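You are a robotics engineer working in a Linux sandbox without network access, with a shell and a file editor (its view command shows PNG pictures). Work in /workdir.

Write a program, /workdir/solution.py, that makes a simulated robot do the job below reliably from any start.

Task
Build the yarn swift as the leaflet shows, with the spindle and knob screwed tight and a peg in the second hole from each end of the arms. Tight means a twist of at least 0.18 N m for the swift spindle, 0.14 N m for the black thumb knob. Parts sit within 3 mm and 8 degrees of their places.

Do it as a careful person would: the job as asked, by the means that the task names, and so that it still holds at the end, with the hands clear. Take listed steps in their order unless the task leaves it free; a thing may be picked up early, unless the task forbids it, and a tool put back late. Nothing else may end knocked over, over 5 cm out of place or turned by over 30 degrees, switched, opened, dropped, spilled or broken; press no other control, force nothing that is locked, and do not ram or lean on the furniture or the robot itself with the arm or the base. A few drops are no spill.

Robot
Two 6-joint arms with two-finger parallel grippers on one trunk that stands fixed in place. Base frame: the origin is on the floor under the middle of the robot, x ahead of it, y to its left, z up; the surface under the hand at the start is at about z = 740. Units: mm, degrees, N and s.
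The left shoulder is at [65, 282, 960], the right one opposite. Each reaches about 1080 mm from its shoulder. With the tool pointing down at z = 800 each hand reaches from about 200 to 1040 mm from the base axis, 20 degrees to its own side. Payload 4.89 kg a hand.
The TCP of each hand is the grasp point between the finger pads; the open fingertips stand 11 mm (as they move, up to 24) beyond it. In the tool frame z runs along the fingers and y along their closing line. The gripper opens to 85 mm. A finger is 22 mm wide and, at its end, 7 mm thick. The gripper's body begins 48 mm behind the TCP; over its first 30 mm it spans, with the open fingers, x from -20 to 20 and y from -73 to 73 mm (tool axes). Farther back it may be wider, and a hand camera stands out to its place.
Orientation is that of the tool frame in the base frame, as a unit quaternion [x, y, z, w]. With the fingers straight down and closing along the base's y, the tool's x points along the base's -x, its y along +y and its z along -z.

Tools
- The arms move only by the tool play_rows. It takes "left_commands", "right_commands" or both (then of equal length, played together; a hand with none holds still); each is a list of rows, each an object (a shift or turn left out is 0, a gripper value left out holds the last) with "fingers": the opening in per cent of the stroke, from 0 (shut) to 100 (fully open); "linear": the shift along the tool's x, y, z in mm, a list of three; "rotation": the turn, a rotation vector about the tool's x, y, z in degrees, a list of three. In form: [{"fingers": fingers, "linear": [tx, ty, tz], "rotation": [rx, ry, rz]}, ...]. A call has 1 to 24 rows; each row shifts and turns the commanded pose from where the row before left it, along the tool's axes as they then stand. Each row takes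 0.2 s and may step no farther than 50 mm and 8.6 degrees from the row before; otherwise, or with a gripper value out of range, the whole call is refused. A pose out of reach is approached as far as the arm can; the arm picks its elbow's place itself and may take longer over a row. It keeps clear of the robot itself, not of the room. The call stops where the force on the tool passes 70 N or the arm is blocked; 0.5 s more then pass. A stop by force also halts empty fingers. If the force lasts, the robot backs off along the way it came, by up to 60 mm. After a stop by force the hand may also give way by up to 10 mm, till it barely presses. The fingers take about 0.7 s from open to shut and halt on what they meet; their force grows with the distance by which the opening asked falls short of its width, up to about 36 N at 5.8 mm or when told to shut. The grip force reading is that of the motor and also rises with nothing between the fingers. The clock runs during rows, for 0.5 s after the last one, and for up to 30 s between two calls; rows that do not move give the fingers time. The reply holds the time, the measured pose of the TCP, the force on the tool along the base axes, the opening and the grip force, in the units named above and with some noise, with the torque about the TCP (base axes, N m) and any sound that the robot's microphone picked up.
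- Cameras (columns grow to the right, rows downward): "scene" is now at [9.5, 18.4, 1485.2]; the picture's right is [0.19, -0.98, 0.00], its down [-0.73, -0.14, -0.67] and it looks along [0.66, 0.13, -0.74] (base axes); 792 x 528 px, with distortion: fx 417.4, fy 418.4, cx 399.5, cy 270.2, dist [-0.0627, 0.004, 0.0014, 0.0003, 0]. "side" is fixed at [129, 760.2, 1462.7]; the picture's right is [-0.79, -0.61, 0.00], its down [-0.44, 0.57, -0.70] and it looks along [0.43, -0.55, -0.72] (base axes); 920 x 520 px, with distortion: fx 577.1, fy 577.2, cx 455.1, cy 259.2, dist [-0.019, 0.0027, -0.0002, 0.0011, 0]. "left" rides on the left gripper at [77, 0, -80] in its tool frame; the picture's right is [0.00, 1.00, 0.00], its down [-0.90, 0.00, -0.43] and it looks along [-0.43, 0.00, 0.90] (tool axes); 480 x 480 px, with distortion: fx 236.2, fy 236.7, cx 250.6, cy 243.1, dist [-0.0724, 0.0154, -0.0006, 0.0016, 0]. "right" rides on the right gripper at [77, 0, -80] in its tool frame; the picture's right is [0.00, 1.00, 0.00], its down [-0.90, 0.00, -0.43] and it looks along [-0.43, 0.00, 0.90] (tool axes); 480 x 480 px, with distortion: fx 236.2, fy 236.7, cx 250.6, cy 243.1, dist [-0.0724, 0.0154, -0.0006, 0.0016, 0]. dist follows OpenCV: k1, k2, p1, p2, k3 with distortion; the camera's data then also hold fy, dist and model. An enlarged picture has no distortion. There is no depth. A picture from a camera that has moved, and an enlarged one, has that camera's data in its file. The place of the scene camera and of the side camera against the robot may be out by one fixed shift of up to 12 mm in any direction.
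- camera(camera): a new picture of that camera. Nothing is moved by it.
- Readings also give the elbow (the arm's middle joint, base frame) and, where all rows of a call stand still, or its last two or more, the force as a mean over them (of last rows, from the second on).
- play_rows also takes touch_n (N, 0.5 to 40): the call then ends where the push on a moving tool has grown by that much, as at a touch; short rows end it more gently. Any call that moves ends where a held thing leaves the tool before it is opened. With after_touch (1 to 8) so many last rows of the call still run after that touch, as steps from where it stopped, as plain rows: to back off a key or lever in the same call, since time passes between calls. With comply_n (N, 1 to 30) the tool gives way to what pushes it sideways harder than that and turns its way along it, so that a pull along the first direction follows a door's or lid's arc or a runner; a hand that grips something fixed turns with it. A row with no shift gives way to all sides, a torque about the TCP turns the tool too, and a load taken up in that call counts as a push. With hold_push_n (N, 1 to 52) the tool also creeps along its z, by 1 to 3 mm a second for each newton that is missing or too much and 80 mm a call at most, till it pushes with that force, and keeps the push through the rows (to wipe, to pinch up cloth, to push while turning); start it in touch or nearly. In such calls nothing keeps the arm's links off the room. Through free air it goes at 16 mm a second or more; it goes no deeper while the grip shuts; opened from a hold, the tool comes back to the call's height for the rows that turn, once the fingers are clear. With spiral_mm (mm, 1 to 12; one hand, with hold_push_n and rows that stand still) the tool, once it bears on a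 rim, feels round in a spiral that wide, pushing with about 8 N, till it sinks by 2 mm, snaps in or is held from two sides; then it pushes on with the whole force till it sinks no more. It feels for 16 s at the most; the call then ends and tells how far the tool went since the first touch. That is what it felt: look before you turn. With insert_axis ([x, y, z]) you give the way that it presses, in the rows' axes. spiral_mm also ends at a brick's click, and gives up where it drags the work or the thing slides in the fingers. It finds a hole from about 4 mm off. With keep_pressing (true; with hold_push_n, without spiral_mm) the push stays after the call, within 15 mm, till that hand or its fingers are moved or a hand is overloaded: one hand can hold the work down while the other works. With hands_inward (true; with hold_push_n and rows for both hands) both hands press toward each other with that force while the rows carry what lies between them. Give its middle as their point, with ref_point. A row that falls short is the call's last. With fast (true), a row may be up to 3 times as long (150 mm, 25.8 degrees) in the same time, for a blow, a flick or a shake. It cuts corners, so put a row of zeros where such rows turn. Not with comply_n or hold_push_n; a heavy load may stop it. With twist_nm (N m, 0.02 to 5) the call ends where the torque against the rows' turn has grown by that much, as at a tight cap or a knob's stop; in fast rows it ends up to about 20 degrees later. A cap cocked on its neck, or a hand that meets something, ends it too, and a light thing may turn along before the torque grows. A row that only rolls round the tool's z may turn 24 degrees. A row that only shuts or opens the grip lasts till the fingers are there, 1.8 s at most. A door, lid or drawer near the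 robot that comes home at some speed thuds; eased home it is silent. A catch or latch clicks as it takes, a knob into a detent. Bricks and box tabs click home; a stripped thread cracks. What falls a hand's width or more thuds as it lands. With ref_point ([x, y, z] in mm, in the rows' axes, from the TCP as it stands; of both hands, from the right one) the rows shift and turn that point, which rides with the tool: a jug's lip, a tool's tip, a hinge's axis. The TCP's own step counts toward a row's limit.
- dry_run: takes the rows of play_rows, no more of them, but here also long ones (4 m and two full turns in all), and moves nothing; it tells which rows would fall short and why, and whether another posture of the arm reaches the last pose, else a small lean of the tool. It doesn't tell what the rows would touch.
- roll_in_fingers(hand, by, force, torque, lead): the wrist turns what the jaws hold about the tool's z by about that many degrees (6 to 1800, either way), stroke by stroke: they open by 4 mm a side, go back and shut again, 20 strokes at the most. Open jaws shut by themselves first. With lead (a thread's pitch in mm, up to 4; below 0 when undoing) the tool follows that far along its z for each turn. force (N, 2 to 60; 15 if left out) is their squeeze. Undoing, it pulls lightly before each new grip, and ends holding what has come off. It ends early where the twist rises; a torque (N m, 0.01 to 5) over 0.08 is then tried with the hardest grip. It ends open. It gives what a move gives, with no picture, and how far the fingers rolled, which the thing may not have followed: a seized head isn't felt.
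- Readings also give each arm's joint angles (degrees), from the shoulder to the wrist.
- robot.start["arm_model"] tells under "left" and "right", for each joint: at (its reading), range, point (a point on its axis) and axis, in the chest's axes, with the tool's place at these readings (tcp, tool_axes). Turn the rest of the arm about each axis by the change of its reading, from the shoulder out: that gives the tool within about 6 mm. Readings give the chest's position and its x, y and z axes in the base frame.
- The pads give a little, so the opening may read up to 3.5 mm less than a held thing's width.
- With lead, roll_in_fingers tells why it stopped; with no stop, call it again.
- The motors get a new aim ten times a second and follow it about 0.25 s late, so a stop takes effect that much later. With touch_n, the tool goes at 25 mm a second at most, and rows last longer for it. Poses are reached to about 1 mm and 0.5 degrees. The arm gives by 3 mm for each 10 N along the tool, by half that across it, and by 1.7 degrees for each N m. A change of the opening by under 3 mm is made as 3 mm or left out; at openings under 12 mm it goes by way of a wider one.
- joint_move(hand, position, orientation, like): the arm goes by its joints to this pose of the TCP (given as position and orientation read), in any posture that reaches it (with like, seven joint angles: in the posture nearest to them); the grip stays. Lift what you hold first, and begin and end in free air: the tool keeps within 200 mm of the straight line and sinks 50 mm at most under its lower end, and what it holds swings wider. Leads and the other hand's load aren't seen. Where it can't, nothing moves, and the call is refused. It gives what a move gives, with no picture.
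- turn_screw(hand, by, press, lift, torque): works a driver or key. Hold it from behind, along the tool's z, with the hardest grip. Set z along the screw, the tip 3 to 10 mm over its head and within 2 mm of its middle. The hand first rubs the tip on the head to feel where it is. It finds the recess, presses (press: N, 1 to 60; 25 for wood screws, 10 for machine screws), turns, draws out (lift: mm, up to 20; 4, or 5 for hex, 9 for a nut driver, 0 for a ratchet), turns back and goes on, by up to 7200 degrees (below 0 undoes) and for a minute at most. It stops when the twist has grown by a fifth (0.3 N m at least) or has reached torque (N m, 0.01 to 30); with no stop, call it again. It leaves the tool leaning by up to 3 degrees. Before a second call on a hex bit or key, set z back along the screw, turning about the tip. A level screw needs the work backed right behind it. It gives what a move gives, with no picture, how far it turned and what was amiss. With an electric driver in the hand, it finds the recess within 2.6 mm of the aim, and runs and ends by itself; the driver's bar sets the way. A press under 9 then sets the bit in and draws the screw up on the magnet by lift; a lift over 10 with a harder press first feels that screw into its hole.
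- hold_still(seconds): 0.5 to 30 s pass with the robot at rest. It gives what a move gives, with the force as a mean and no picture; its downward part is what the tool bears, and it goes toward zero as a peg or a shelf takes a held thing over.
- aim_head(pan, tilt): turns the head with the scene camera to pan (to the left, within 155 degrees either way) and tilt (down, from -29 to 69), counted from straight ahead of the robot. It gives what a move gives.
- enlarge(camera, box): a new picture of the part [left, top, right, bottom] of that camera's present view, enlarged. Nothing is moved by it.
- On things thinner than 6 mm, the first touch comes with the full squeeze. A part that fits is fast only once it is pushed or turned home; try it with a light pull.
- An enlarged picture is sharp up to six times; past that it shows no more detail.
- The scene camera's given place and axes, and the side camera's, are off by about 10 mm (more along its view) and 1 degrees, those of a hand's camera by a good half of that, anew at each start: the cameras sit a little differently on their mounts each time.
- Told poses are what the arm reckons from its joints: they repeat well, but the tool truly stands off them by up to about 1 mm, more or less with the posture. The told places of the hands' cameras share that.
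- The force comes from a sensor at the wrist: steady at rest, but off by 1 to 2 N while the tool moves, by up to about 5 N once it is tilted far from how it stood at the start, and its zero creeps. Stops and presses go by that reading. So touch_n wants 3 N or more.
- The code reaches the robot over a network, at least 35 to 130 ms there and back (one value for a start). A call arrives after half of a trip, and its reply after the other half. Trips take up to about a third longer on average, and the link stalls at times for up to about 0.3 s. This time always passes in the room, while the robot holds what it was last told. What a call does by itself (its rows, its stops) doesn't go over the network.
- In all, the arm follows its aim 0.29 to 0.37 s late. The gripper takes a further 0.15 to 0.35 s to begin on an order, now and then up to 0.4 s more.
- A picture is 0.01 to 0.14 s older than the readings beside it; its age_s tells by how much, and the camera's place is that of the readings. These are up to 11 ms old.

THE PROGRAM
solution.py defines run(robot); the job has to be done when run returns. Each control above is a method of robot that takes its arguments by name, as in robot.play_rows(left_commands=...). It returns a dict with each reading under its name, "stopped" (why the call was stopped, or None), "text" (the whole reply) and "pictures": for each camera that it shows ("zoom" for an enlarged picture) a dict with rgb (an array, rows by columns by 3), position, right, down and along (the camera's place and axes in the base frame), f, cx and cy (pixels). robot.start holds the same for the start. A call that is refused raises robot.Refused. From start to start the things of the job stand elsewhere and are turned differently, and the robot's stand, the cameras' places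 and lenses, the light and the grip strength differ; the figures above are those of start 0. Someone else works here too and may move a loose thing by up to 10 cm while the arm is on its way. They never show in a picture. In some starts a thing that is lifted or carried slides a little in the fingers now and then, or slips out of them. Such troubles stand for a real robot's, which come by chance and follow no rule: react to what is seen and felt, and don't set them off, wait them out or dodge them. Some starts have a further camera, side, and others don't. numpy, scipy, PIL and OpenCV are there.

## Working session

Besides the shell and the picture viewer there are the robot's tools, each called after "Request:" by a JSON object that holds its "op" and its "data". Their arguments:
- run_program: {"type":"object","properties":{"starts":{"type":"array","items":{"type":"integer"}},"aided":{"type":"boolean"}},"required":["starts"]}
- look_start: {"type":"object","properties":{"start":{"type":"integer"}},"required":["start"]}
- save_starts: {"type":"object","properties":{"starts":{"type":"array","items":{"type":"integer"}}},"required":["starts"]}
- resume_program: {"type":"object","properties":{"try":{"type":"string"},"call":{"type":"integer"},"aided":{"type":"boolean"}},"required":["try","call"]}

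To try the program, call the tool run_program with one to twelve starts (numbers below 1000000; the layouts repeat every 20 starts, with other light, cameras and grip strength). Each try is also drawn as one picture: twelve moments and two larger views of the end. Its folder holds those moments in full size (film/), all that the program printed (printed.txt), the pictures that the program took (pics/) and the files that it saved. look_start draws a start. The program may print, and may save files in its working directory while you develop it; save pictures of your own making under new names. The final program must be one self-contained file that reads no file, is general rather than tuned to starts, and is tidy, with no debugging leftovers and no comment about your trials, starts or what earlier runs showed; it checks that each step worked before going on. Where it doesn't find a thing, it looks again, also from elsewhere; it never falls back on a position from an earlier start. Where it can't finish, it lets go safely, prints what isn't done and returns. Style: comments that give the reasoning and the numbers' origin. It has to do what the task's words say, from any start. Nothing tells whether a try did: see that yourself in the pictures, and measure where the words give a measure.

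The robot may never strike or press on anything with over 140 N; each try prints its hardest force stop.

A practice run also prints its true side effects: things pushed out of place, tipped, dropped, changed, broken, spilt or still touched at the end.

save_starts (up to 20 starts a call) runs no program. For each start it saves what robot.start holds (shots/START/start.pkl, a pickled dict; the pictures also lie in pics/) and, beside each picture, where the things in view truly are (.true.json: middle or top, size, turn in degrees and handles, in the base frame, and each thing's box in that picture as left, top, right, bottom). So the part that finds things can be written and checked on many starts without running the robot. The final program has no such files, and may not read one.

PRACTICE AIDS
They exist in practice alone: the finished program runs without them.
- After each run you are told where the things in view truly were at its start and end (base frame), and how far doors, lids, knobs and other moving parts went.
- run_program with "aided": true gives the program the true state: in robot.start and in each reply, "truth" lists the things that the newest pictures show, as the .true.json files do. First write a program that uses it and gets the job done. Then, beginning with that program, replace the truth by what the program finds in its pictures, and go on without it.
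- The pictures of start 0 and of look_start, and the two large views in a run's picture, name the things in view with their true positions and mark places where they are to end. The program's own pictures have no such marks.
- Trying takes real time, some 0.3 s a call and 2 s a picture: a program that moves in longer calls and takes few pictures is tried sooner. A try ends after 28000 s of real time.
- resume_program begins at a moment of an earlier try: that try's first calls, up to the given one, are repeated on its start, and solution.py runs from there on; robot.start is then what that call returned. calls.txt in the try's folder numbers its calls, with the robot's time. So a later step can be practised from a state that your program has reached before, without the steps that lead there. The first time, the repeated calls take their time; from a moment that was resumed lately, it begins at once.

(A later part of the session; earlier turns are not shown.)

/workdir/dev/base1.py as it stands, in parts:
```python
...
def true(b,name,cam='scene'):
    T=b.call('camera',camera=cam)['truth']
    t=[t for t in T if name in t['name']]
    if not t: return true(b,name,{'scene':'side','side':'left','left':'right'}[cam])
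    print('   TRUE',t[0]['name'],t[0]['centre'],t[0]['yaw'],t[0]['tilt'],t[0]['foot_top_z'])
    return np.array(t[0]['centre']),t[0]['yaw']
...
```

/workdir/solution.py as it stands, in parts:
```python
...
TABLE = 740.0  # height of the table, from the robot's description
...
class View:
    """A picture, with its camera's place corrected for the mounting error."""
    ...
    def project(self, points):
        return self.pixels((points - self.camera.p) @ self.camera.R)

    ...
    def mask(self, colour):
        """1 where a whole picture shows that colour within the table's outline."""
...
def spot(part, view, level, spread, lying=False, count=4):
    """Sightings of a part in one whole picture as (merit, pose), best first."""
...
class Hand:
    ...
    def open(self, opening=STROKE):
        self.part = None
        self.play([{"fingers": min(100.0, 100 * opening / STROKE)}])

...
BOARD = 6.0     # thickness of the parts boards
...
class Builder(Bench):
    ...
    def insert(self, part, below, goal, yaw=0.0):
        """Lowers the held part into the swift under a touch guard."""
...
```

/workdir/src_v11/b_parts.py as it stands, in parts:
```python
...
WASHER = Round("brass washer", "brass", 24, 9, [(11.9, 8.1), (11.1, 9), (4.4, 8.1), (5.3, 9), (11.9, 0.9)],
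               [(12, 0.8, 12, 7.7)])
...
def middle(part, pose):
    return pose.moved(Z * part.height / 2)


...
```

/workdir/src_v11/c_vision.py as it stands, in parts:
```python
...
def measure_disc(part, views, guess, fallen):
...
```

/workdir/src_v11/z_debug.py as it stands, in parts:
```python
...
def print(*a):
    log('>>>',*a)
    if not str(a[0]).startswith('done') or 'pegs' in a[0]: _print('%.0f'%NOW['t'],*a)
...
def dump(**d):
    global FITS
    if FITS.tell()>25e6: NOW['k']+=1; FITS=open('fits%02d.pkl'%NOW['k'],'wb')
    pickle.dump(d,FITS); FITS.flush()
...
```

```bash
cd /workdir/dev && sed -n 1,175p ../src/b_parts.py; grep -n "POSSIBLE\b.*=" ../src/*.py | head -3; cat > ww1.py <<'E'
import sys,json; sys.path.insert(0,'..')
from solution import *
from PIL import Image
np.set_printoptions(precision=2,suppress=True,linewidth=220)
def load(p):
    d=json.load(open(p+'.json')); d['rgb']=np.array(Image.open(p+'.png').convert('RGB')); return View(d,np.zeros(6))
if __name__=='__main__':
  for k in ('502_right','505_right','517_right','558_right'):
    v=load('../runs/062_start216/pics/'+k)
    u,w=[int(round(float(c))) for c in v.project(np.array([694,-383,749.]))]
    print(k,u,w,[(round(m,2),p.p) for m,p in spot(WASHER,v,TABLE+BOARD/2+4.5,(4,4,4,15,15,0))])
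    if k=='502_right':
        red, green, blue = cv2.split(np.log(cv2.GaussianBlur(v.rgb, (0, 0), 0.9) + 8))
        tone = np.dstack([green, red - blue, green - (red + blue) / 2])
        greenish = (tone[..., 2] > 0.07) & (red < green + 0.03) & (green > 4.2)
        print(np.median(tone[greenish], axis=0)); tone -= np.median(tone[greenish], axis=0)
        s=np.s_[w-10:w+11,u-10:u+11]
        for c in range(3): print(tone[s][...,c])
        print(v.mask('brass')[s].astype(int))
E
python ww1.py
```

```text
# --------------------------------------------------------------------- parts
# A part's origin is the middle of its underside; z is up and a bar lies along
# x.  Sizes were measured on the kit's parts.  An outline is a list of points
# with their tangents, one row of six numbers each.

def arc(centre, radius, count, span=360.0, u=X, v=Y):
    angle = np.radians(((np.arange(count) + 0.5) / count - 0.5) * span)[:, None]
    return np.hstack([centre + radius * (np.cos(angle) * u + np.sin(angle) * v),
                      np.cos(angle) * v - np.sin(angle) * u])


def line(start, end, count):
    start, end = np.array(start, float), np.array(end, float)
    share = ((np.arange(count) + 0.5) / count)[:, None]
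    return np.hstack([start + share * (end - start), np.tile(unit(end - start), (count, 1))])


class Bar:
    """A foot or an arm, with a half-lap notch in its top or its underside."""
    round = tall = False

    def __init__(self, name, colour, length, width, height, holes, notch_up):
        self.name, self.colour, self.holes, self.notch_up = name, colour, holes, notch_up
        self.length, self.width, self.height, self.bare = length, width, height, self

    def outline(self, eye):
        end, side, top = self.length / 2, self.width / 2, self.height
        notch = side + 0.5
        edges = []
        for s in (1, -1):
            # The edges have a 1.5 mm chamfer; a side that faces the camera
            # shows its lower edge as well.
            levels = [(side, top - 1.4)] + [(side, 1.0)] * int(s * eye[1] > side + 20)
            for y, z in levels:
                edges += [line([k * (notch + 2), s * y, z], [k * (end - 8), s * y, z], 16) for k in (1, -1)]
            edges.append(line([s * end, 8 - side, top - 1], [s * end, side - 8, top - 1], 6))
            if self.notch_up:
                edges += [line([s * notch, 3 - side, top], [s * notch, side - 3, top], 6),
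                          line([3 - notch, s * side, top / 2], [notch - 3, s * side, top / 2], 4)]
        for x, radius in self.holes:
            z = (top / 2 if self.notch_up and x == 0 else top) - (1.0 if radius > 3.55 else 0.0)
            edges.append(arc([x, 0, z], radius, 24 if x == 0 else 12))
        return np.vstack(edges)

    def rolled(self, roll):
        """An upright bar that looks like this one rolled by quarter turns, and its pose in this one's frame."""
        flat = roll % 180 == 0
        width, height = (self.width, self.height) if flat else (self.height, self.width)
        double = Bar(self.name, self.colour, self.length, width, height,
                     self.holes if flat else [], flat and self.notch_up == (roll == 0))
        return double, Pose(Z * self.height / 2, turn(-X * roll)).moved(-Z * height / 2)

    def contains(self, points):
        """A bar's outline leaves out by itself what the bar hides."""
        return np.zeros(points.shape[:-1], bool)

    def patches(self, lying=False):
        """Points that show the part's colour, and points that must not."""
        end, top = self.length / 2, self.height
        along = np.linspace(10 - end, end - 10, 14)
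        inside = [[x, s * (self.width / 2 - 6), top] for x in along for s in (1, -1)]
        outside = [[s * (end + gap), y, top] for s in (1, -1) for gap in (8, 16) for y in (-6, 6)]
        outside += [[x, s * (self.width / 2 + 8), top] for x in along[1::4] for s in (1, -1)]
        return np.array(inside), np.array(outside)

    def body(self):
        """Points over the part's surface, for clearance checks."""
        return np.array([[x, y, z] for x in np.linspace(-0.5, 0.5, 61) * self.length
                         for y in np.linspace(-0.5, 0.5, 5) * self.width for z in (0, self.height)])


class Round:
    """A turned part.  Its outline is drawn with x pointing toward the camera.

    circles are its sharp edges (radius, z), walls its solid stretches (radius,
    z, radius, z), ball is (radius, z), and face is the (radius, z) of the
    coloured top that the search looks for.  stem holds the circles and walls
    that do not show while it stands in its place; `bare` is the part with them.
    """
    round = True

    def __init__(self, name, colour, width, height, circles, walls=(), ball=None, face=None, stem=None):
        self.name, self.colour, self.width, self.height = name, colour, width, height
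        self.circles, self.walls, self.ball = circles, walls, ball
        self.face = face or (width / 2, height)
        self.length, self.tall = max(width, height), height > 2 * width
        self.bare = self if stem is None else Round(name, colour, width, height, circles + stem[0],
                                                    walls + stem[1], ball, face)

    def lower_end(self, top):
        """The bare part up to that height."""
        return Round(self.name, None, self.width, top, [c for c in self.bare.circles if c[1] <= top],
                     [w for w in self.bare.walls if w[3] <= top])

    def outline(self, eye):
        edges = [arc(Z * z, r, int(12 + 2 * r)) for r, z in self.circles]
        for r0, z0, r1, z1 in self.walls:
            edges += [line([0, s * r0, z0], [0, s * r1, z1], int(2 + (z1 - z0) / 3)) for s in (1, -1)]
        if self.ball:
            r, z = self.ball
            edges.append(arc(Z * z, r, 36, span=260, u=np.cross(unit(eye - Z * z), Y)))
        return np.vstack(edges)

    def contains(self, points):
        """Which points lie more than 0.5 mm deep in the part."""
        radius, height = np.hypot(points[..., 0], points[..., 1]) + 0.5, points[..., 2]
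        inside = [(z0 < height) & (height < z1) & (radius < r0 + (r1 - r0) * (height - z0) / (z1 - z0))
                  for r0, z0, r1, z1 in self.walls]
        if self.ball:
            inside.append(np.hypot(radius, height - self.ball[1]) < self.ball[0])
        return np.any(inside + [height < -1e3], axis=0)

    def patches(self, lying=False):
        if self.ball or lying:
            flanks = [(r0, z) for r0, z0, _, z1 in self.walls for z in np.arange(z0 + 2, z1 - 1, 5.0)]
            # The spindle's thin rod mirrors the board, so only its collar counts.
            inside = [[0, s * 0.4 * r, z] for r, z in flanks for s in (1, -1) if r > 5]
            outside = [[0, s * (r + 6), z] for r, z in flanks for s in (1, -1)]
            return np.array(inside), np.array(outside + [[0, s, self.height + 6] for s in (-4, 4)])
        r, z = self.face
        return arc(Z * z, max(r - 4, 8.5), 12)[:, :3], arc(Z * z, r + 5, 12, span=240, u=-X)[:, :3]

    def body(self):
        return np.vstack([arc(Z * z, r0, 12)[:, :3] for r0, z0, _, z1 in self.bare.walls
                          for z in np.linspace(z0, z1, int(2 + (z1 - z0) / 10))]
                         + [arc(Z * self.height, 5, 6)[:, :3]])


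class Countersunk(Round):
    """A hole with a 45 degree chamfer, whose near rim hides its bore from a low camera."""

    def __init__(self, name, bore, chamfer):
        super().__init__(name, None, bore, 0, [(bore / 2, -chamfer), (bore / 2 + chamfer, 0)])
        self.rim = bore / 2 + chamfer

    def contains(self, points):
        depth = -points[..., 2]
        return (depth > 0) & (np.hypot(points[..., 0], points[..., 1]) > self.rim - depth + 0.1)


ARM_HOLES = [(s * x, 5.0) for x in (95, 128, 161) for s in (1, -1)]
SECOND_HOLE = 128.0  # from the middle of an arm: the second hole from its end

NOTCHED_FOOT = Bar("notched foot", "pale", 280, 40, 24, [(0, 3.55)], notch_up=True)
CROSS_FOOT = Bar("cross foot", "dark", 280, 40, 24, [(0, 3.6)], notch_up=False)
PALE_ARM = Bar("pale arm", "pale", 360, 34, 18, [(0, 4.4)] + ARM_HOLES, notch_up=True)
DARK_ARM = Bar("dark arm", "dark", 360, 34, 18, [(0, 4.4)] + ARM_HOLES, notch_up=False)
SPACER = Round("spacer", "pale", 34, 22, [(17, 20.8), (4.4, 20.8), (17, 0.6), (4.4, 1.2)], [(17, 1.5, 17, 20.5)],
               stem=([(15.8, 0), (15.8, 22)], []))
RING = Round("nylon ring", "white", 42, 9, [(20.9, 7.8), (4.4, 7.8), (20.9, 0.3)], [(21, 0.8, 21, 7.4)])
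WASHER = Round("brass washer", "brass", 24, 9, [(11.9, 8.1), (11.1, 9), (4.4, 8.1), (5.3, 9), (11.9, 0.9)],
               [(12, 0.8, 12, 7.7)])
KNOB = Round("thumb knob", "black", 30, 20, [(13.9, 19.4), (14.7, 14), (14.8, 0.9), (4.3, 0.4)], [(15, 1, 15, 17)])
SPINDLE = Round("spindle", "steel", 26, 108, [(12.4, 37.8), (2.85, 108.3), (12.6, 22.1)],
                [(3.9, 39, 3.9, 106), (13, 22.6, 13, 37.4)], face=(13, 38), stem=([(2.2, 0.5)], [(3, 1.5, 3, 21)]))
PEG = Round("peg", "pale", 18, 106, [], [(8, 17, 8, 42), (8, 42, 6.6, 86)], ball=(9.2, 97),
            stem=([(8, 16.1), (3.9, 0.3)], [(4.55, 1.5, 4.55, 15)]))
SOCKET = Round("socket", "black", 18, 16, [], [(9, 0, 9, 16)])

# Single features to aim at, each with its origin in the plane of its mouth.
FOOT_HOLE = Round("foot's hole", None, 7, 0, [(3.55, 0)])
PEG_HOLE = Countersunk("peg hole", 10, 1.2)
ROD_TIP = Round("rod's tip", None, 8, 0, [(2.85, 0.3)], [(3.9, -12, 3.9, -2)])


def middle(part, pose):
    return pose.moved(Z * part.height / 2)


def on_side(part, centre, direction):
    """The pose of a round part that lies with its top toward `direction`."""
    return Pose(centre, turn(Z * direction) @ turn(Y * 90)).moved(-Z * part.height / 2)


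../src/e_bench.py:13:POSSIBLE = 0.15  # ... and less only in shadow or half hidden
502_right 193 230 []
[ 5.36 -0.05  0.11]
[[ 0.04  0.04  0.04  0.03  0.02  0.01 -0.01 -0.03 -0.05 -0.08 -0.1  -0.11 -0.12 -0.13 -0.13 -0.15 -0.17 -0.2  -0.22 -0.24 -0.24]
 [ 0.03  0.03  0.03  0.02  0.01 -0.01 -0.04 -0.07 -0.11 -0.16 -0.2  -0.21 -0.21 -0.22 -0.22 -0.23 -0.25 -0.26 -0.26 -0.25 -0.24]
 [ 0.02  0.02  0.01  0.01 -0.01 -0.03 -0.06 -0.11 -0.17 -0.24 -0.28 -0.3  -0.31 -0.32 -0.34 -0.36 -0.36 -0.34 -0.3  -0.26 -0.25]
 [ 0.03  0.02  0.01 -0.   -0.02 -0.04 -0.08 -0.13 -0.19 -0.25 -0.27 -0.27 -0.28 -0.33 -0.4  -0.46 -0.47 -0.42 -0.35 -0.28 -0.25]
 [ 0.03  0.02  0.01 -0.01 -0.02 -0.05 -0.07 -0.11 -0.14 -0.14 -0.12 -0.1  -0.11 -0.18 -0.29 -0.42 -0.49 -0.48 -0.39 -0.31 -0.26]
 [ 0.04  0.03  0.01 -0.01 -0.03 -0.04 -0.04 -0.03 -0.01  0.02  0.05  0.07  0.06  0.01 -0.08 -0.22 -0.36 -0.44 -0.41 -0.32 -0.26]
 [ 0.05  0.03  0.01 -0.01 -0.03 -0.03  0.01  0.06  0.1   0.12  0.13  0.12  0.12  0.11  0.07 -0.02 -0.17 -0.32 -0.38 -0.33 -0.26]
 [ 0.05  0.03  0.01 -0.01 -0.02 -0.    0.05  0.12  0.15  0.14  0.08  0.04  0.04  0.08  0.11  0.09 -0.01 -0.17 -0.31 -0.32 -0.27]
 [ 0.05  0.03  0.01 -0.01 -0.01  0.01  0.08  0.15  0.15  0.08 -0.06 -0.18 -0.18 -0.06  0.06  0.12  0.08 -0.05 -0.22 -0.29 -0.27]
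 [ 0.05  0.04  0.02  0.   -0.    0.03  0.1   0.16  0.14  0.01 -0.22 -0.44 -0.45 -0.25 -0.02  0.11  0.13  0.02 -0.16 -0.27 -0.27]
 [ 0.05  0.03  0.02  0.01  0.01  0.04  0.11  0.16  0.14 -0.   -0.25 -0.5  -0.53 -0.32 -0.06  0.11  0.15  0.06 -0.11 -0.24 -0.26]
 [ 0.05  0.03  0.02  0.01  0.01  0.04  0.11  0.16  0.16  0.06 -0.11 -0.28 -0.3  -0.18  0.01  0.13  0.15  0.07 -0.09 -0.22 -0.25]
 [ 0.05  0.03  0.02  0.01  0.02  0.05  0.1   0.15  0.17  0.14  0.06 -0.01 -0.03  0.03  0.11  0.16  0.15  0.05 -0.1  -0.21 -0.24]
 [ 0.05  0.03  0.02  0.02  0.02  0.04  0.08  0.13  0.17  0.18  0.16  0.14  0.14  0.15  0.17  0.17  0.11 -0.01 -0.13 -0.22 -0.23]
 [ 0.05  0.04  0.03  0.02  0.03  0.04  0.06  0.09  0.13  0.16  0.18  0.18  0.18  0.18  0.17  0.13  0.04 -0.07 -0.17 -0.22 -0.22]
 [ 0.05  0.04  0.03  0.03  0.03  0.04  0.04  0.06  0.09  0.12  0.14  0.14  0.14  0.12  0.1   0.05 -0.03 -0.12 -0.18 -0.21 -0.21]
 [ 0.05  0.05  0.04  0.03  0.04  0.04  0.04  0.04  0.05  0.07  0.08  0.08  0.06  0.05  0.02 -0.02 -0.08 -0.13 -0.17 -0.19 -0.19]
 [ 0.06  0.05  0.04  0.04  0.04  0.04  0.04  0.03  0.04  0.05  0.04  0.03  0.02 -0.   -0.02 -0.05 -0.09 -0.12 -0.15 -0.16 -0.18]
 [ 0.06  0.05  0.05  0.05  0.05  0.05  0.04  0.04  0.04  0.04  0.04  0.02  0.01 -0.   -0.02 -0.04 -0.07 -0.1  -0.12 -0.14 -0.17]
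 [ 0.06  0.06  0.06  0.06  0.06  0.05  0.05  0.05  0.05  0.05  0.04  0.03  0.02  0.01 -0.   -0.02 -0.05 -0.07 -0.09 -0.12 -0.16]
 [ 0.06  0.06  0.06  0.06  0.06  0.05  0.06  0.06  0.06  0.05  0.04  0.04  0.03  0.02  0.01 -0.01 -0.03 -0.04 -0.06 -0.09 -0.14]]
[[-0.   -0.   -0.   -0.   -0.    0.    0.    0.01  0.02  0.02  0.03  0.03  0.03  0.03  0.02  0.02  0.01 -0.   -0.02 -0.02 -0.03]
 [ 0.    0.    0.    0.    0.    0.01  0.01  0.02  0.04  0.05  0.07  0.07  0.08  0.07  0.06  0.05  0.03  0.01 -0.01 -0.02 -0.02]
 [ 0.    0.    0.    0.01  0.01  0.02  0.03  0.05  0.08  0.12  0.15  0.18  0.18  0.17  0.15  0.12  0.07  0.03  0.   -0.01 -0.02]
 [ 0.01  0.    0.01  0.01  0.02  0.03  0.06  0.1   0.16  0.22  0.27  0.3   0.31  0.31  0.29  0.24  0.17  0.09  0.03 -0.   -0.02]
 [ 0.01  0.01  0.01  0.01  0.03  0.06  0.11  0.18  0.25  0.32  0.35  0.37  0.37  0.38  0.38  0.36  0.29  0.18  0.08  0.02 -0.01]
 [ 0.01  0.01  0.01  0.02  0.04  0.09  0.17  0.25  0.32  0.36  0.37  0.37  0.37  0.37  0.38  0.38  0.36  0.26  0.13  0.04 -0.  ]
 [ 0.    0.01  0.01  0.03  0.06  0.13  0.22  0.3   0.35  0.38  0.39  0.38  0.37  0.36  0.35  0.35  0.35  0.3   0.18  0.07  0.01]
 [ 0.    0.01  0.02  0.03  0.08  0.16  0.25  0.32  0.37  0.4   0.42  0.42  0.4   0.36  0.33  0.32  0.32  0.29  0.21  0.1   0.02]
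 [ 0.01  0.01  0.02  0.04  0.09  0.18  0.27  0.34  0.38  0.43  0.48  0.5   0.47  0.4   0.34  0.3   0.29  0.27  0.22  0.12  0.04]
 [ 0.01  0.01  0.02  0.05  0.1   0.19  0.28  0.34  0.39  0.45  0.55  0.65  0.61  0.47  0.36  0.3   0.28  0.26  0.21  0.13  0.04]
 [ 0.01  0.01  0.02  0.05  0.1   0.19  0.27  0.33  0.39  0.45  0.57  0.71  0.68  0.51  0.37  0.3   0.27  0.24  0.2   0.12  0.04]
 [ 0.01  0.01  0.02  0.04  0.09  0.17  0.25  0.32  0.36  0.41  0.49  0.56  0.54  0.45  0.35  0.29  0.25  0.23  0.19  0.11  0.04]
 [ 0.    0.01  0.02  0.03  0.07  0.14  0.22  0.28  0.33  0.36  0.39  0.41  0.4   0.36  0.3   0.26  0.23  0.21  0.17  0.09  0.03]
 [ 0.01  0.01  0.01  0.02  0.05  0.1   0.17  0.24  0.28  0.31  0.32  0.32  0.31  0.29  0.26  0.23  0.21  0.19  0.14  0.07  0.02]
 [ 0.01  0.01  0.01  0.01  0.03  0.07  0.12  0.18  0.22  0.25  0.26  0.26  0.25  0.23  0.22  0.2   0.19  0.16  0.11  0.05  0.01]
 [ 0.01  0.01  0.01  0.01  0.02  0.04  0.07  0.12  0.16  0.18  0.2   0.2   0.19  0.18  0.17  0.16  0.14  0.11  0.07  0.03  0.  ]
 [ 0.01  0.01  0.01  0.01  0.01  0.02  0.04  0.06  0.09  0.12  0.13  0.13  0.13  0.12  0.12  0.11  0.09  0.07  0.04  0.02 -0.  ]
 [ 0.01  0.01  0.01  0.01  0.01  0.02  0.02  0.03  0.05  0.06  0.07  0.07  0.07  0.07  0.06  0.06  0.05  0.03  0.02  0.01 -0.01]
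 [ 0.    0.01  0.01  0.01  0.01  0.01  0.01  0.02  0.02  0.03  0.03  0.03  0.03  0.03  0.03  0.03  0.02  0.01  0.   -0.   -0.01]
 [ 0.    0.01  0.01  0.01  0.01  0.01  0.01  0.01  0.01  0.01  0.01  0.01  0.02  0.02  0.01  0.01  0.01  0.01  0.   -0.   -0.01]
 [ 0.    0.01  0.01  0.01  0.01  0.01  0.01  0.01  0.01  0.01  0.01  0.01  0.01  0.01  0.01  0.01  0.01  0.01  0.   -0.   -0.01]]
[[-0.   -0.   -0.   -0.   -0.   -0.01 -0.01 -0.01 -0.01 -0.01 -0.01 -0.02 -0.02 -0.02 -0.01 -0.02 -0.03 -0.05 -0.07 -0.09 -0.11]
 [ 0.   -0.   -0.   -0.   -0.   -0.01 -0.01 -0.01 -0.01 -0.01 -0.01 -0.01 -0.01 -0.01 -0.01 -0.01 -0.02 -0.05 -0.07 -0.09 -0.1 ]
 [ 0.    0.   -0.   -0.   -0.   -0.01 -0.   -0.   -0.   -0.   -0.    0.    0.    0.   -0.   -0.01 -0.02 -0.05 -0.07 -0.09 -0.1 ]
 [ 0.    0.   -0.   -0.   -0.   -0.    0.    0.01  0.01  0.02  0.02  0.02  0.02  0.02  0.02  0.01 -0.01 -0.04 -0.07 -0.09 -0.1 ]
 [ 0.    0.   -0.   -0.   -0.    0.    0.01  0.02  0.03  0.03  0.03  0.02  0.02  0.03  0.03  0.03  0.01 -0.03 -0.06 -0.09 -0.1 ]
 [-0.   -0.   -0.   -0.   -0.    0.    0.01  0.03  0.03  0.03  0.03  0.02  0.02  0.02  0.02  0.02  0.01 -0.01 -0.05 -0.09 -0.11]
 [-0.   -0.   -0.   -0.    0.    0.01  0.02  0.03  0.04  0.03  0.03  0.02  0.02  0.01  0.01  0.01  0.   -0.01 -0.05 -0.08 -0.1 ]
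 [-0.   -0.   -0.   -0.    0.    0.01  0.02  0.03  0.04  0.04  0.04  0.03  0.02  0.01  0.   -0.   -0.01 -0.02 -0.04 -0.08 -0.1 ]
 [-0.   -0.   -0.   -0.    0.01  0.02  0.03  0.04  0.04  0.05  0.06  0.06  0.05  0.02  0.01 -0.01 -0.01 -0.02 -0.04 -0.07 -0.1 ]
 [-0.   -0.   -0.   -0.    0.01  0.02  0.03  0.04  0.04  0.06  0.08  0.11  0.1   0.05  0.01 -0.   -0.01 -0.02 -0.04 -0.07 -0.09]
 [-0.   -0.   -0.   -0.    0.    0.02  0.03  0.03  0.04  0.06  0.09  0.13  0.12  0.06  0.02 -0.   -0.01 -0.02 -0.04 -0.06 -0.09]
 [-0.   -0.   -0.   -0.    0.    0.01  0.02  0.03  0.04  0.05  0.06  0.08  0.07  0.04  0.01 -0.01 -0.01 -0.02 -0.03 -0.06 -0.09]
 [-0.   -0.   -0.   -0.    0.    0.01  0.02  0.03  0.03  0.03  0.04  0.04  0.03  0.01 -0.   -0.01 -0.02 -0.02 -0.03 -0.06 -0.09]
 [-0.   -0.   -0.   -0.    0.    0.01  0.01  0.02  0.02  0.02  0.02  0.02  0.01 -0.   -0.01 -0.02 -0.02 -0.02 -0.03 -0.06 -0.08]
 [-0.   -0.   -0.   -0.   -0.    0.    0.01  0.01  0.01  0.01  0.01  0.   -0.   -0.01 -0.01 -0.02 -0.02 -0.02 -0.03 -0.06 -0.08]
 [-0.   -0.   -0.   -0.   -0.   -0.    0.    0.01  0.01  0.01  0.   -0.   -0.01 -0.01 -0.01 -0.01 -0.01 -0.02 -0.03 -0.05 -0.08]
 [-0.   -0.   -0.   -0.   -0.   -0.   -0.    0.    0.    0.   -0.   -0.   -0.01 -0.01 -0.01 -0.01 -0.01 -0.01 -0.03 -0.05 -0.07]
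 [-0.   -0.   -0.   -0.   -0.   -0.   -0.   -0.   -0.   -0.   -0.   -0.01 -0.01 -0.01 -0.01 -0.01 -0.01 -0.02 -0.02 -0.04 -0.07]
 [-0.   -0.   -0.   -0.    0.   -0.   -0.   -0.   -0.   -0.01 -0.01 -0.01 -0.01 -0.01 -0.01 -0.01 -0.01 -0.01 -0.02 -0.04 -0.06]
 [ 0.    0.    0.    0.    0.   -0.   -0.   -0.   -0.01 -0.01 -0.01 -0.01 -0.01 -0.01 -0.01 -0.01 -0.01 -0.01 -0.02 -0.04 -0.06]
 [ 0.    0.    0.   -0.   -0.   -0.   -0.   -0.   -0.   -0.01 -0.01 -0.01 -0.01 -0.01 -0.   -0.   -0.   -0.01 -0.02 -0.03 -0.05]]
[[0 0 0 0 0 0 0 0 0 0 0 0 0 0 0 0 0 0 0 0 0]
 [0 0 0 0 0 0 0 0 0 0 0 0 0 0 0 0 0 0 0 0 0]
 [0 0 0 0 0 0 0 0 0 0 0 0 0 0 0 0 0 0 0 0 0]
 [0 0 0 0 0 0 0 0 0 0 0 0 0 0 0 0 0 0 0 0 0]
 [0 0 0 0 0 0 0 0 0 0 0 0 0 0 0 0 0 0 0 0 0]
 [0 0 0 0 0 0 0 0 0 0 0 0 0 0 0 0 0 0 0 0 0]
 [0 0 0 0 0 0 0 0 0 0 0 0 0 0 0 0 0 0 0 0 0]
 [0 0 0 0 0 0 0 0 0 0 0 0 0 0 0 0 0 0 0 0 0]
 [0 0 0 0 0 0 0 0 0 0 0 0 0 0 0 0 0 0 0 0 0]
 [0 0 0 0 0 0 0 0 0 0 1 1 1 0 0 0 0 0 0 0 0]
 [0 0 0 0 0 0 0 0 0 0 1 1 1 0 0 0 0 0 0 0 0]
 [0 0 0 0 0 0 0 0 0 0 0 1 0 0 0 0 0 0 0 0 0]
 [0 0 0 0 0 0 0 0 0 0 0 0 0 0 0 0 0 0 0 0 0]
 [0 0 0 0 0 0 0 0 0 0 0 0 0 0 0 0 0 0 0 0 0]
 [0 0 0 0 0 0 0 0 0 0 0 0 0 0 0 0 0 0 0 0 0]
 [0 0 0 0 0 0 0 0 0 0 0 0 0 0 0 0 0 0 0 0 0]
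 [0 0 0 0 0 0 0 0 0 0 0 0 0 0 0 0 0 0 0 0 0]
 [0 0 0 0 0 0 0 0 0 0 0 0 0 0 0 0 0 0 0 0 0]
 [0 0 0 0 0 0 0 0 0 0 0 0 0 0 0 0 0 0 0 0 0]
 [0 0 0 0 0 0 0 0 0 0 0 0 0 0 0 0 0 0 0 0 0]
 [0 0 0 0 0 0 0 0 0 0 0 0 0 0 0 0 0 0 0 0 0]]
505_right 192 214 []
517_right 193 231 []
558_right 87 168 [(0.65, array([ 696.66, -374.52,  742.37]))]
```

```bash
cd /workdir/dev && nproc; df -h /workdir | tail -1; for r in $(ls ../runs | cut -d_ -f1 | sort -u); do echo -n "$r:$(ls ../runs/${r}_*/pics/*_right.png 2>/dev/null | wc -l) "; done; echo; ls ../shots | tr '\n' ' '; ls ../shots/16 ../shots/16/pics; sed -n 1,30p ../src/e_bench.py; cat > ww2.py <<'E'
from ww1 import *
d='../runs/062_start216/pics/'
v=load(d+'502_right'); print(v.rgb[224:238,187].astype(int).tolist(), v.rgb[230,170])
v=load(d+'508_right')
G=[]
for lv in (3,25,55,85):
    r=spot(WASHER,v,TABLE+lv+4.5,(4,4,14,25,25,0)); print(lv,[(round(m,2),p.p) for m,p in r]); G+=r
r=spot(WASHER,v,TABLE+15,(4,4,4,15,15,0),lying=True,count=8); print('ly',[(round(m,2),p.p) for m,p in r]); G+=r
for a,b in ((510,512),(526,528),(530,532),(546,548),(550,552)):
  V=[load(d+'%d_zoom'%k) for k in (a,b)]
  for m,g in G:
    c=[np.array(x.project(middle(WASHER,g).p))/x.rgb.shape[0] for x in V]
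    if np.abs(np.array(c)-.5).max()<0.2:
        p,q=measure_disc(WASHER,V,g,True); print(a,g.p,'->',p.p,'tilt %.0f q %.2f'%(p.tilt,q))
E
python ww2.py
```

```text
2
/dev/vda        252G   16G   66G  20% /
002:0 003:0 004:0 005:0 006:0 007:0 008:0 009:0 010:0 011:0 012:0 013:0 014:0 015:0 016:0 017:0 018:0 019:0 020:0 021:0 022:0 023:0 024:0 025:0 026:0 027:0 028:0 029:0 030:0 031:0 032:0 033:0 034:0 035:0 036:25 037:69 038:93 039:89 040:218 041:1 042:1 043:12 044:322 045:2 046:2 047:2 048:259 049:1 050:1 051:294 052:441 053:109 054:588 055:298 056:101 057:330 058:292 059:296 060:65 061:76 062:315 
0 1 10 11 12 13 14 15 16 17 18 19 2 3 4 5 6 7 8 9 ../shots/16:
pics
start.pkl

../shots/16/pics:
000_left.json
000_left.png
000_left.true.json
000_right.json
000_right.png
000_right.true.json
000_scene.json
000_scene.png
000_scene.true.json
000_side.json
000_side.png
000_side.true.json


# ------------------------------------------------------- finding and picking

BARS = (NOTCHED_FOOT, CROSS_FOOT, PALE_ARM, DARK_ARM)
SMALL = (SPINDLE, PEG, SPACER, RING, WASHER, KNOB)
BOARD = 6.0     # thickness of the parts boards
SOCKETED = 7.0  # height at which spindle and pegs stand in their sockets
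GOOD = 0.33     # least quality of a true fit; clutter reaches about 0.25
FAINT = 0.27    # the same for the spindle, whose bright steel mirrors its surroundings
TRUE_BAR = 0.56  # a loose bar fits with 0.75, and with 0.5 on the other one of its colour
LIKELY = 0.27   # in a whole picture a true part has a merit of 0.3 to 0.8 ...
POSSIBLE = 0.15  # ... and less only in shadow or half hidden
CERTAIN = 0.55  # no other thing passes for it with so high a merit

# Width at the place gripped, and heights of the fingertips above the part's
# underside, the best first.  Flat parts are taken nearly to the ground, since
# they may slide; spindle and pegs so that their tops stay clear of the palm.
GRIPS = {NOTCHED_FOOT: (40, (4, 11)), CROSS_FOOT: (40, (4, 11)),
         PALE_ARM: (34, (2.5, 7, 10)), DARK_ARM: (34, (2.5, 7, 10)),
         SPACER: (34, (6,)), RING: (42, (1.5,)), WASHER: (24, (1.5,)), KNOB: (30, (4,)),
         SPINDLE: (8, (50,)), PEG: (15.5, (46,))}
# A bar is held just beside its notch (half a notch 20.5, half a finger 11 and
# 4.5 to spare), which leaves its middle hole in plain view of the camera.
BESIDE_NOTCH = 36.0
# A lying part is taken at this pitch and stands after a quarter turn, at -38.
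# Both keep the hand and its camera 25 mm or more over the table.
SLANT = 52.0

Sighting = namedtuple("Sighting", "merit part pose")
[[176, 200, 181], [175, 198, 178], [175, 197, 175], [176, 197, 173], [178, 198, 173], [182, 201, 174], [185, 203, 176], [185, 204, 178], [185, 206, 182], [185, 209, 187], [185, 211, 190], [185, 211, 192], [185, 212, 193], [188, 215, 194]] [190. 219. 199.]
3 []
25 [(0.28, array([ 672.96, -331.57,  768.58]))]
55 [(0.22, array([ 654.  , -296.6 ,  796.08]))]
85 [(0.17, array([ 633.38, -258.35,  826.02]))]
ly []
```

```bash
cd /workdir/dev && cat > ww3.py <<'E'
from ww1 import *
import glob,pickle
T={}
for n in range(20):
    T[n]={}
    for f in glob.glob('../shots/%d/pics/*.true.json'%n):
        d=json.load(open(f)); d=d if isinstance(d,list) else d.get('things',d)
        for t in d: T[n].setdefault(t['name'],t)
    print(n,[T[n].get(k,{}).get('centre') for k in ('brass washer','wooden spacer','nylon bearing ring','black thumb knob')])
pickle.dump(T,open('layouts.pkl','wb'))
v=load('../runs/062_start216/pics/502_right'); print(v.rgb[224:238,190].astype(int).tolist(),v.rgb[234,188:200].astype(int).tolist())
E
python ww3.py; sed -i 's/<0.2:/<0.45:/' ww2.py; python ww2.py
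```

```text
0 [[552.0, -313.0, 748.0], [540.0, -159.0, 757.0], [613.0, -129.0, 750.0], [541.0, -257.0, 756.0]]
1 [[519.0, -264.0, 750.0], [548.0, -101.0, 757.0], [432.0, -114.0, 750.0], [440.0, -289.0, 756.0]]
2 [[499.0, -87.0, 750.0], [613.0, -92.0, 757.0], [498.0, -193.0, 750.0], [520.0, -285.0, 754.0]]
3 [[399.0, -214.0, 750.0], [509.0, -174.0, 757.0], [382.0, -31.0, 750.0], [433.0, -292.0, 750.0]]
4 [[517.0, -267.0, 750.0], [471.0, -400.0, 757.0], [390.0, -301.0, 750.0], [389.0, -401.0, 756.0]]
5 [[689.0, -334.0, 744.0], [532.0, -150.0, 757.0], [460.0, -70.0, 750.0], [484.0, -275.0, 756.0]]
6 [[435.0, -173.0, 750.0], [426.0, -376.0, 751.0], [525.0, -215.0, 750.0], [434.0, -272.0, 756.0]]
7 [[426.0, -409.0, 747.0], [491.0, -452.0, 757.0], [424.0, -282.0, 748.0], [616.0, -381.0, 756.0]]
8 [[561.0, -257.0, 750.0], [576.0, -383.0, 754.0], [488.0, -225.0, 750.0], [518.0, -318.0, 756.0]]
9 [[479.0, -21.0, 744.0], [537.0, -114.0, 757.0], [678.0, -29.0, 748.0], [482.0, -245.0, 755.0]]
10 [[650.0, -477.0, 748.0], [704.0, -251.0, 757.0], [707.0, -320.0, 750.0], [579.0, -447.0, 754.0]]
11 [[593.0, -282.0, 744.0], [596.0, -125.0, 757.0], [592.0, -63.0, 750.0], [608.0, -211.0, 756.0]]
12 [[547.0, -460.0, 750.0], [572.0, -407.0, 757.0], [633.0, -297.0, 750.0], [719.0, -479.0, 753.0]]
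13 [[576.0, -217.0, 744.0], [612.0, -389.0, 757.0], [482.0, -320.0, 749.0], [538.0, -456.0, 756.0]]
14 [[423.0, -261.0, 744.0], [476.0, -340.0, 757.0], [554.0, -133.0, 750.0], [531.0, -343.0, 756.0]]
15 [[514.0, -125.0, 750.0], [481.0, -191.0, 756.0], [611.0, -70.0, 748.0], [589.0, -267.0, 756.0]]
16 [[694.0, -383.0, 744.0], [446.0, -277.0, 757.0], [630.0, -118.0, 748.0], [467.0, -375.0, 754.0]]
17 [[547.0, -300.0, 750.0], [580.0, -236.0, 757.0], [531.0, -143.0, 749.0], [668.0, -383.0, 753.0]]
18 [[565.0, -251.0, 750.0], [601.0, -159.0, 757.0], [483.0, -230.0, 750.0], [605.0, -332.0, 753.0]]
19 [[737.0, -332.0, 744.0], [585.0, -242.0, 757.0], [552.0, -169.0, 750.0], [479.0, -267.0, 754.0]]
[[162, 175, 142], [188, 195, 149], [218, 221, 166], [239, 239, 176], [248, 248, 182], [253, 253, 185], [251, 250, 184], [248, 249, 185], [240, 245, 186], [227, 234, 184], [209, 222, 182], [195, 215, 183], [187, 211, 186], [186, 210, 190]] [[189, 212, 188], [197, 216, 184], [209, 222, 182], [229, 237, 189], [243, 247, 194], [251, 254, 199], [253, 255, 203], [254, 255, 206], [255, 255, 210], [251, 254, 210], [240, 243, 202], [214, 218, 183]]
[[176, 200, 181], [175, 198, 178], [175, 197, 175], [176, 197, 173], [178, 198, 173], [182, 201, 174], [185, 203, 176], [185, 204, 178], [185, 206, 182], [185, 209, 187], [185, 211, 190], [185, 211, 192], [185, 212, 193], [188, 215, 194]] [190. 219. 199.]
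3 []
25 [(0.28, array([ 672.96, -331.57,  768.58]))]
55 [(0.22, array([ 654.  , -296.6 ,  796.08]))]
85 [(0.17, array([ 633.38, -258.35,  826.02]))]
ly []
510 [ 672.96 -331.57  768.58] -> [ 680.91 -313.51  754.49] tilt 90 q 0.33
510 [ 654.   -296.6   796.08] -> [ 678.72 -313.36  754.2 ] tilt 90 q 0.33
526 [ 672.96 -331.57  768.58] -> [ 679.79 -313.6   754.52] tilt 90 q 0.33
526 [ 654.   -296.6   796.08] -> [ 674.17 -313.61  754.71] tilt 90 q 0.33
530 [ 654.   -296.6   796.08] -> [ 662.1  -266.54  753.01] tilt 90 q 0.18
530 [ 633.38 -258.35  826.02] -> [ 658.98 -258.94  753.54] tilt 88 q 0.31
546 [ 672.96 -331.57  768.58] -> [ 679.75 -312.9   754.36] tilt 90 q 0.34
546 [ 654.   -296.6   796.08] -> [ 678.67 -313.34  754.84] tilt 90 q 0.33
550 [ 654.   -296.6   796.08] -> [ 663.54 -265.59  751.13] tilt 90 q 0.22
550 [ 633.38 -258.35  826.02] -> [ 658.9  -258.15  753.93] tilt 90 q 0.33
```

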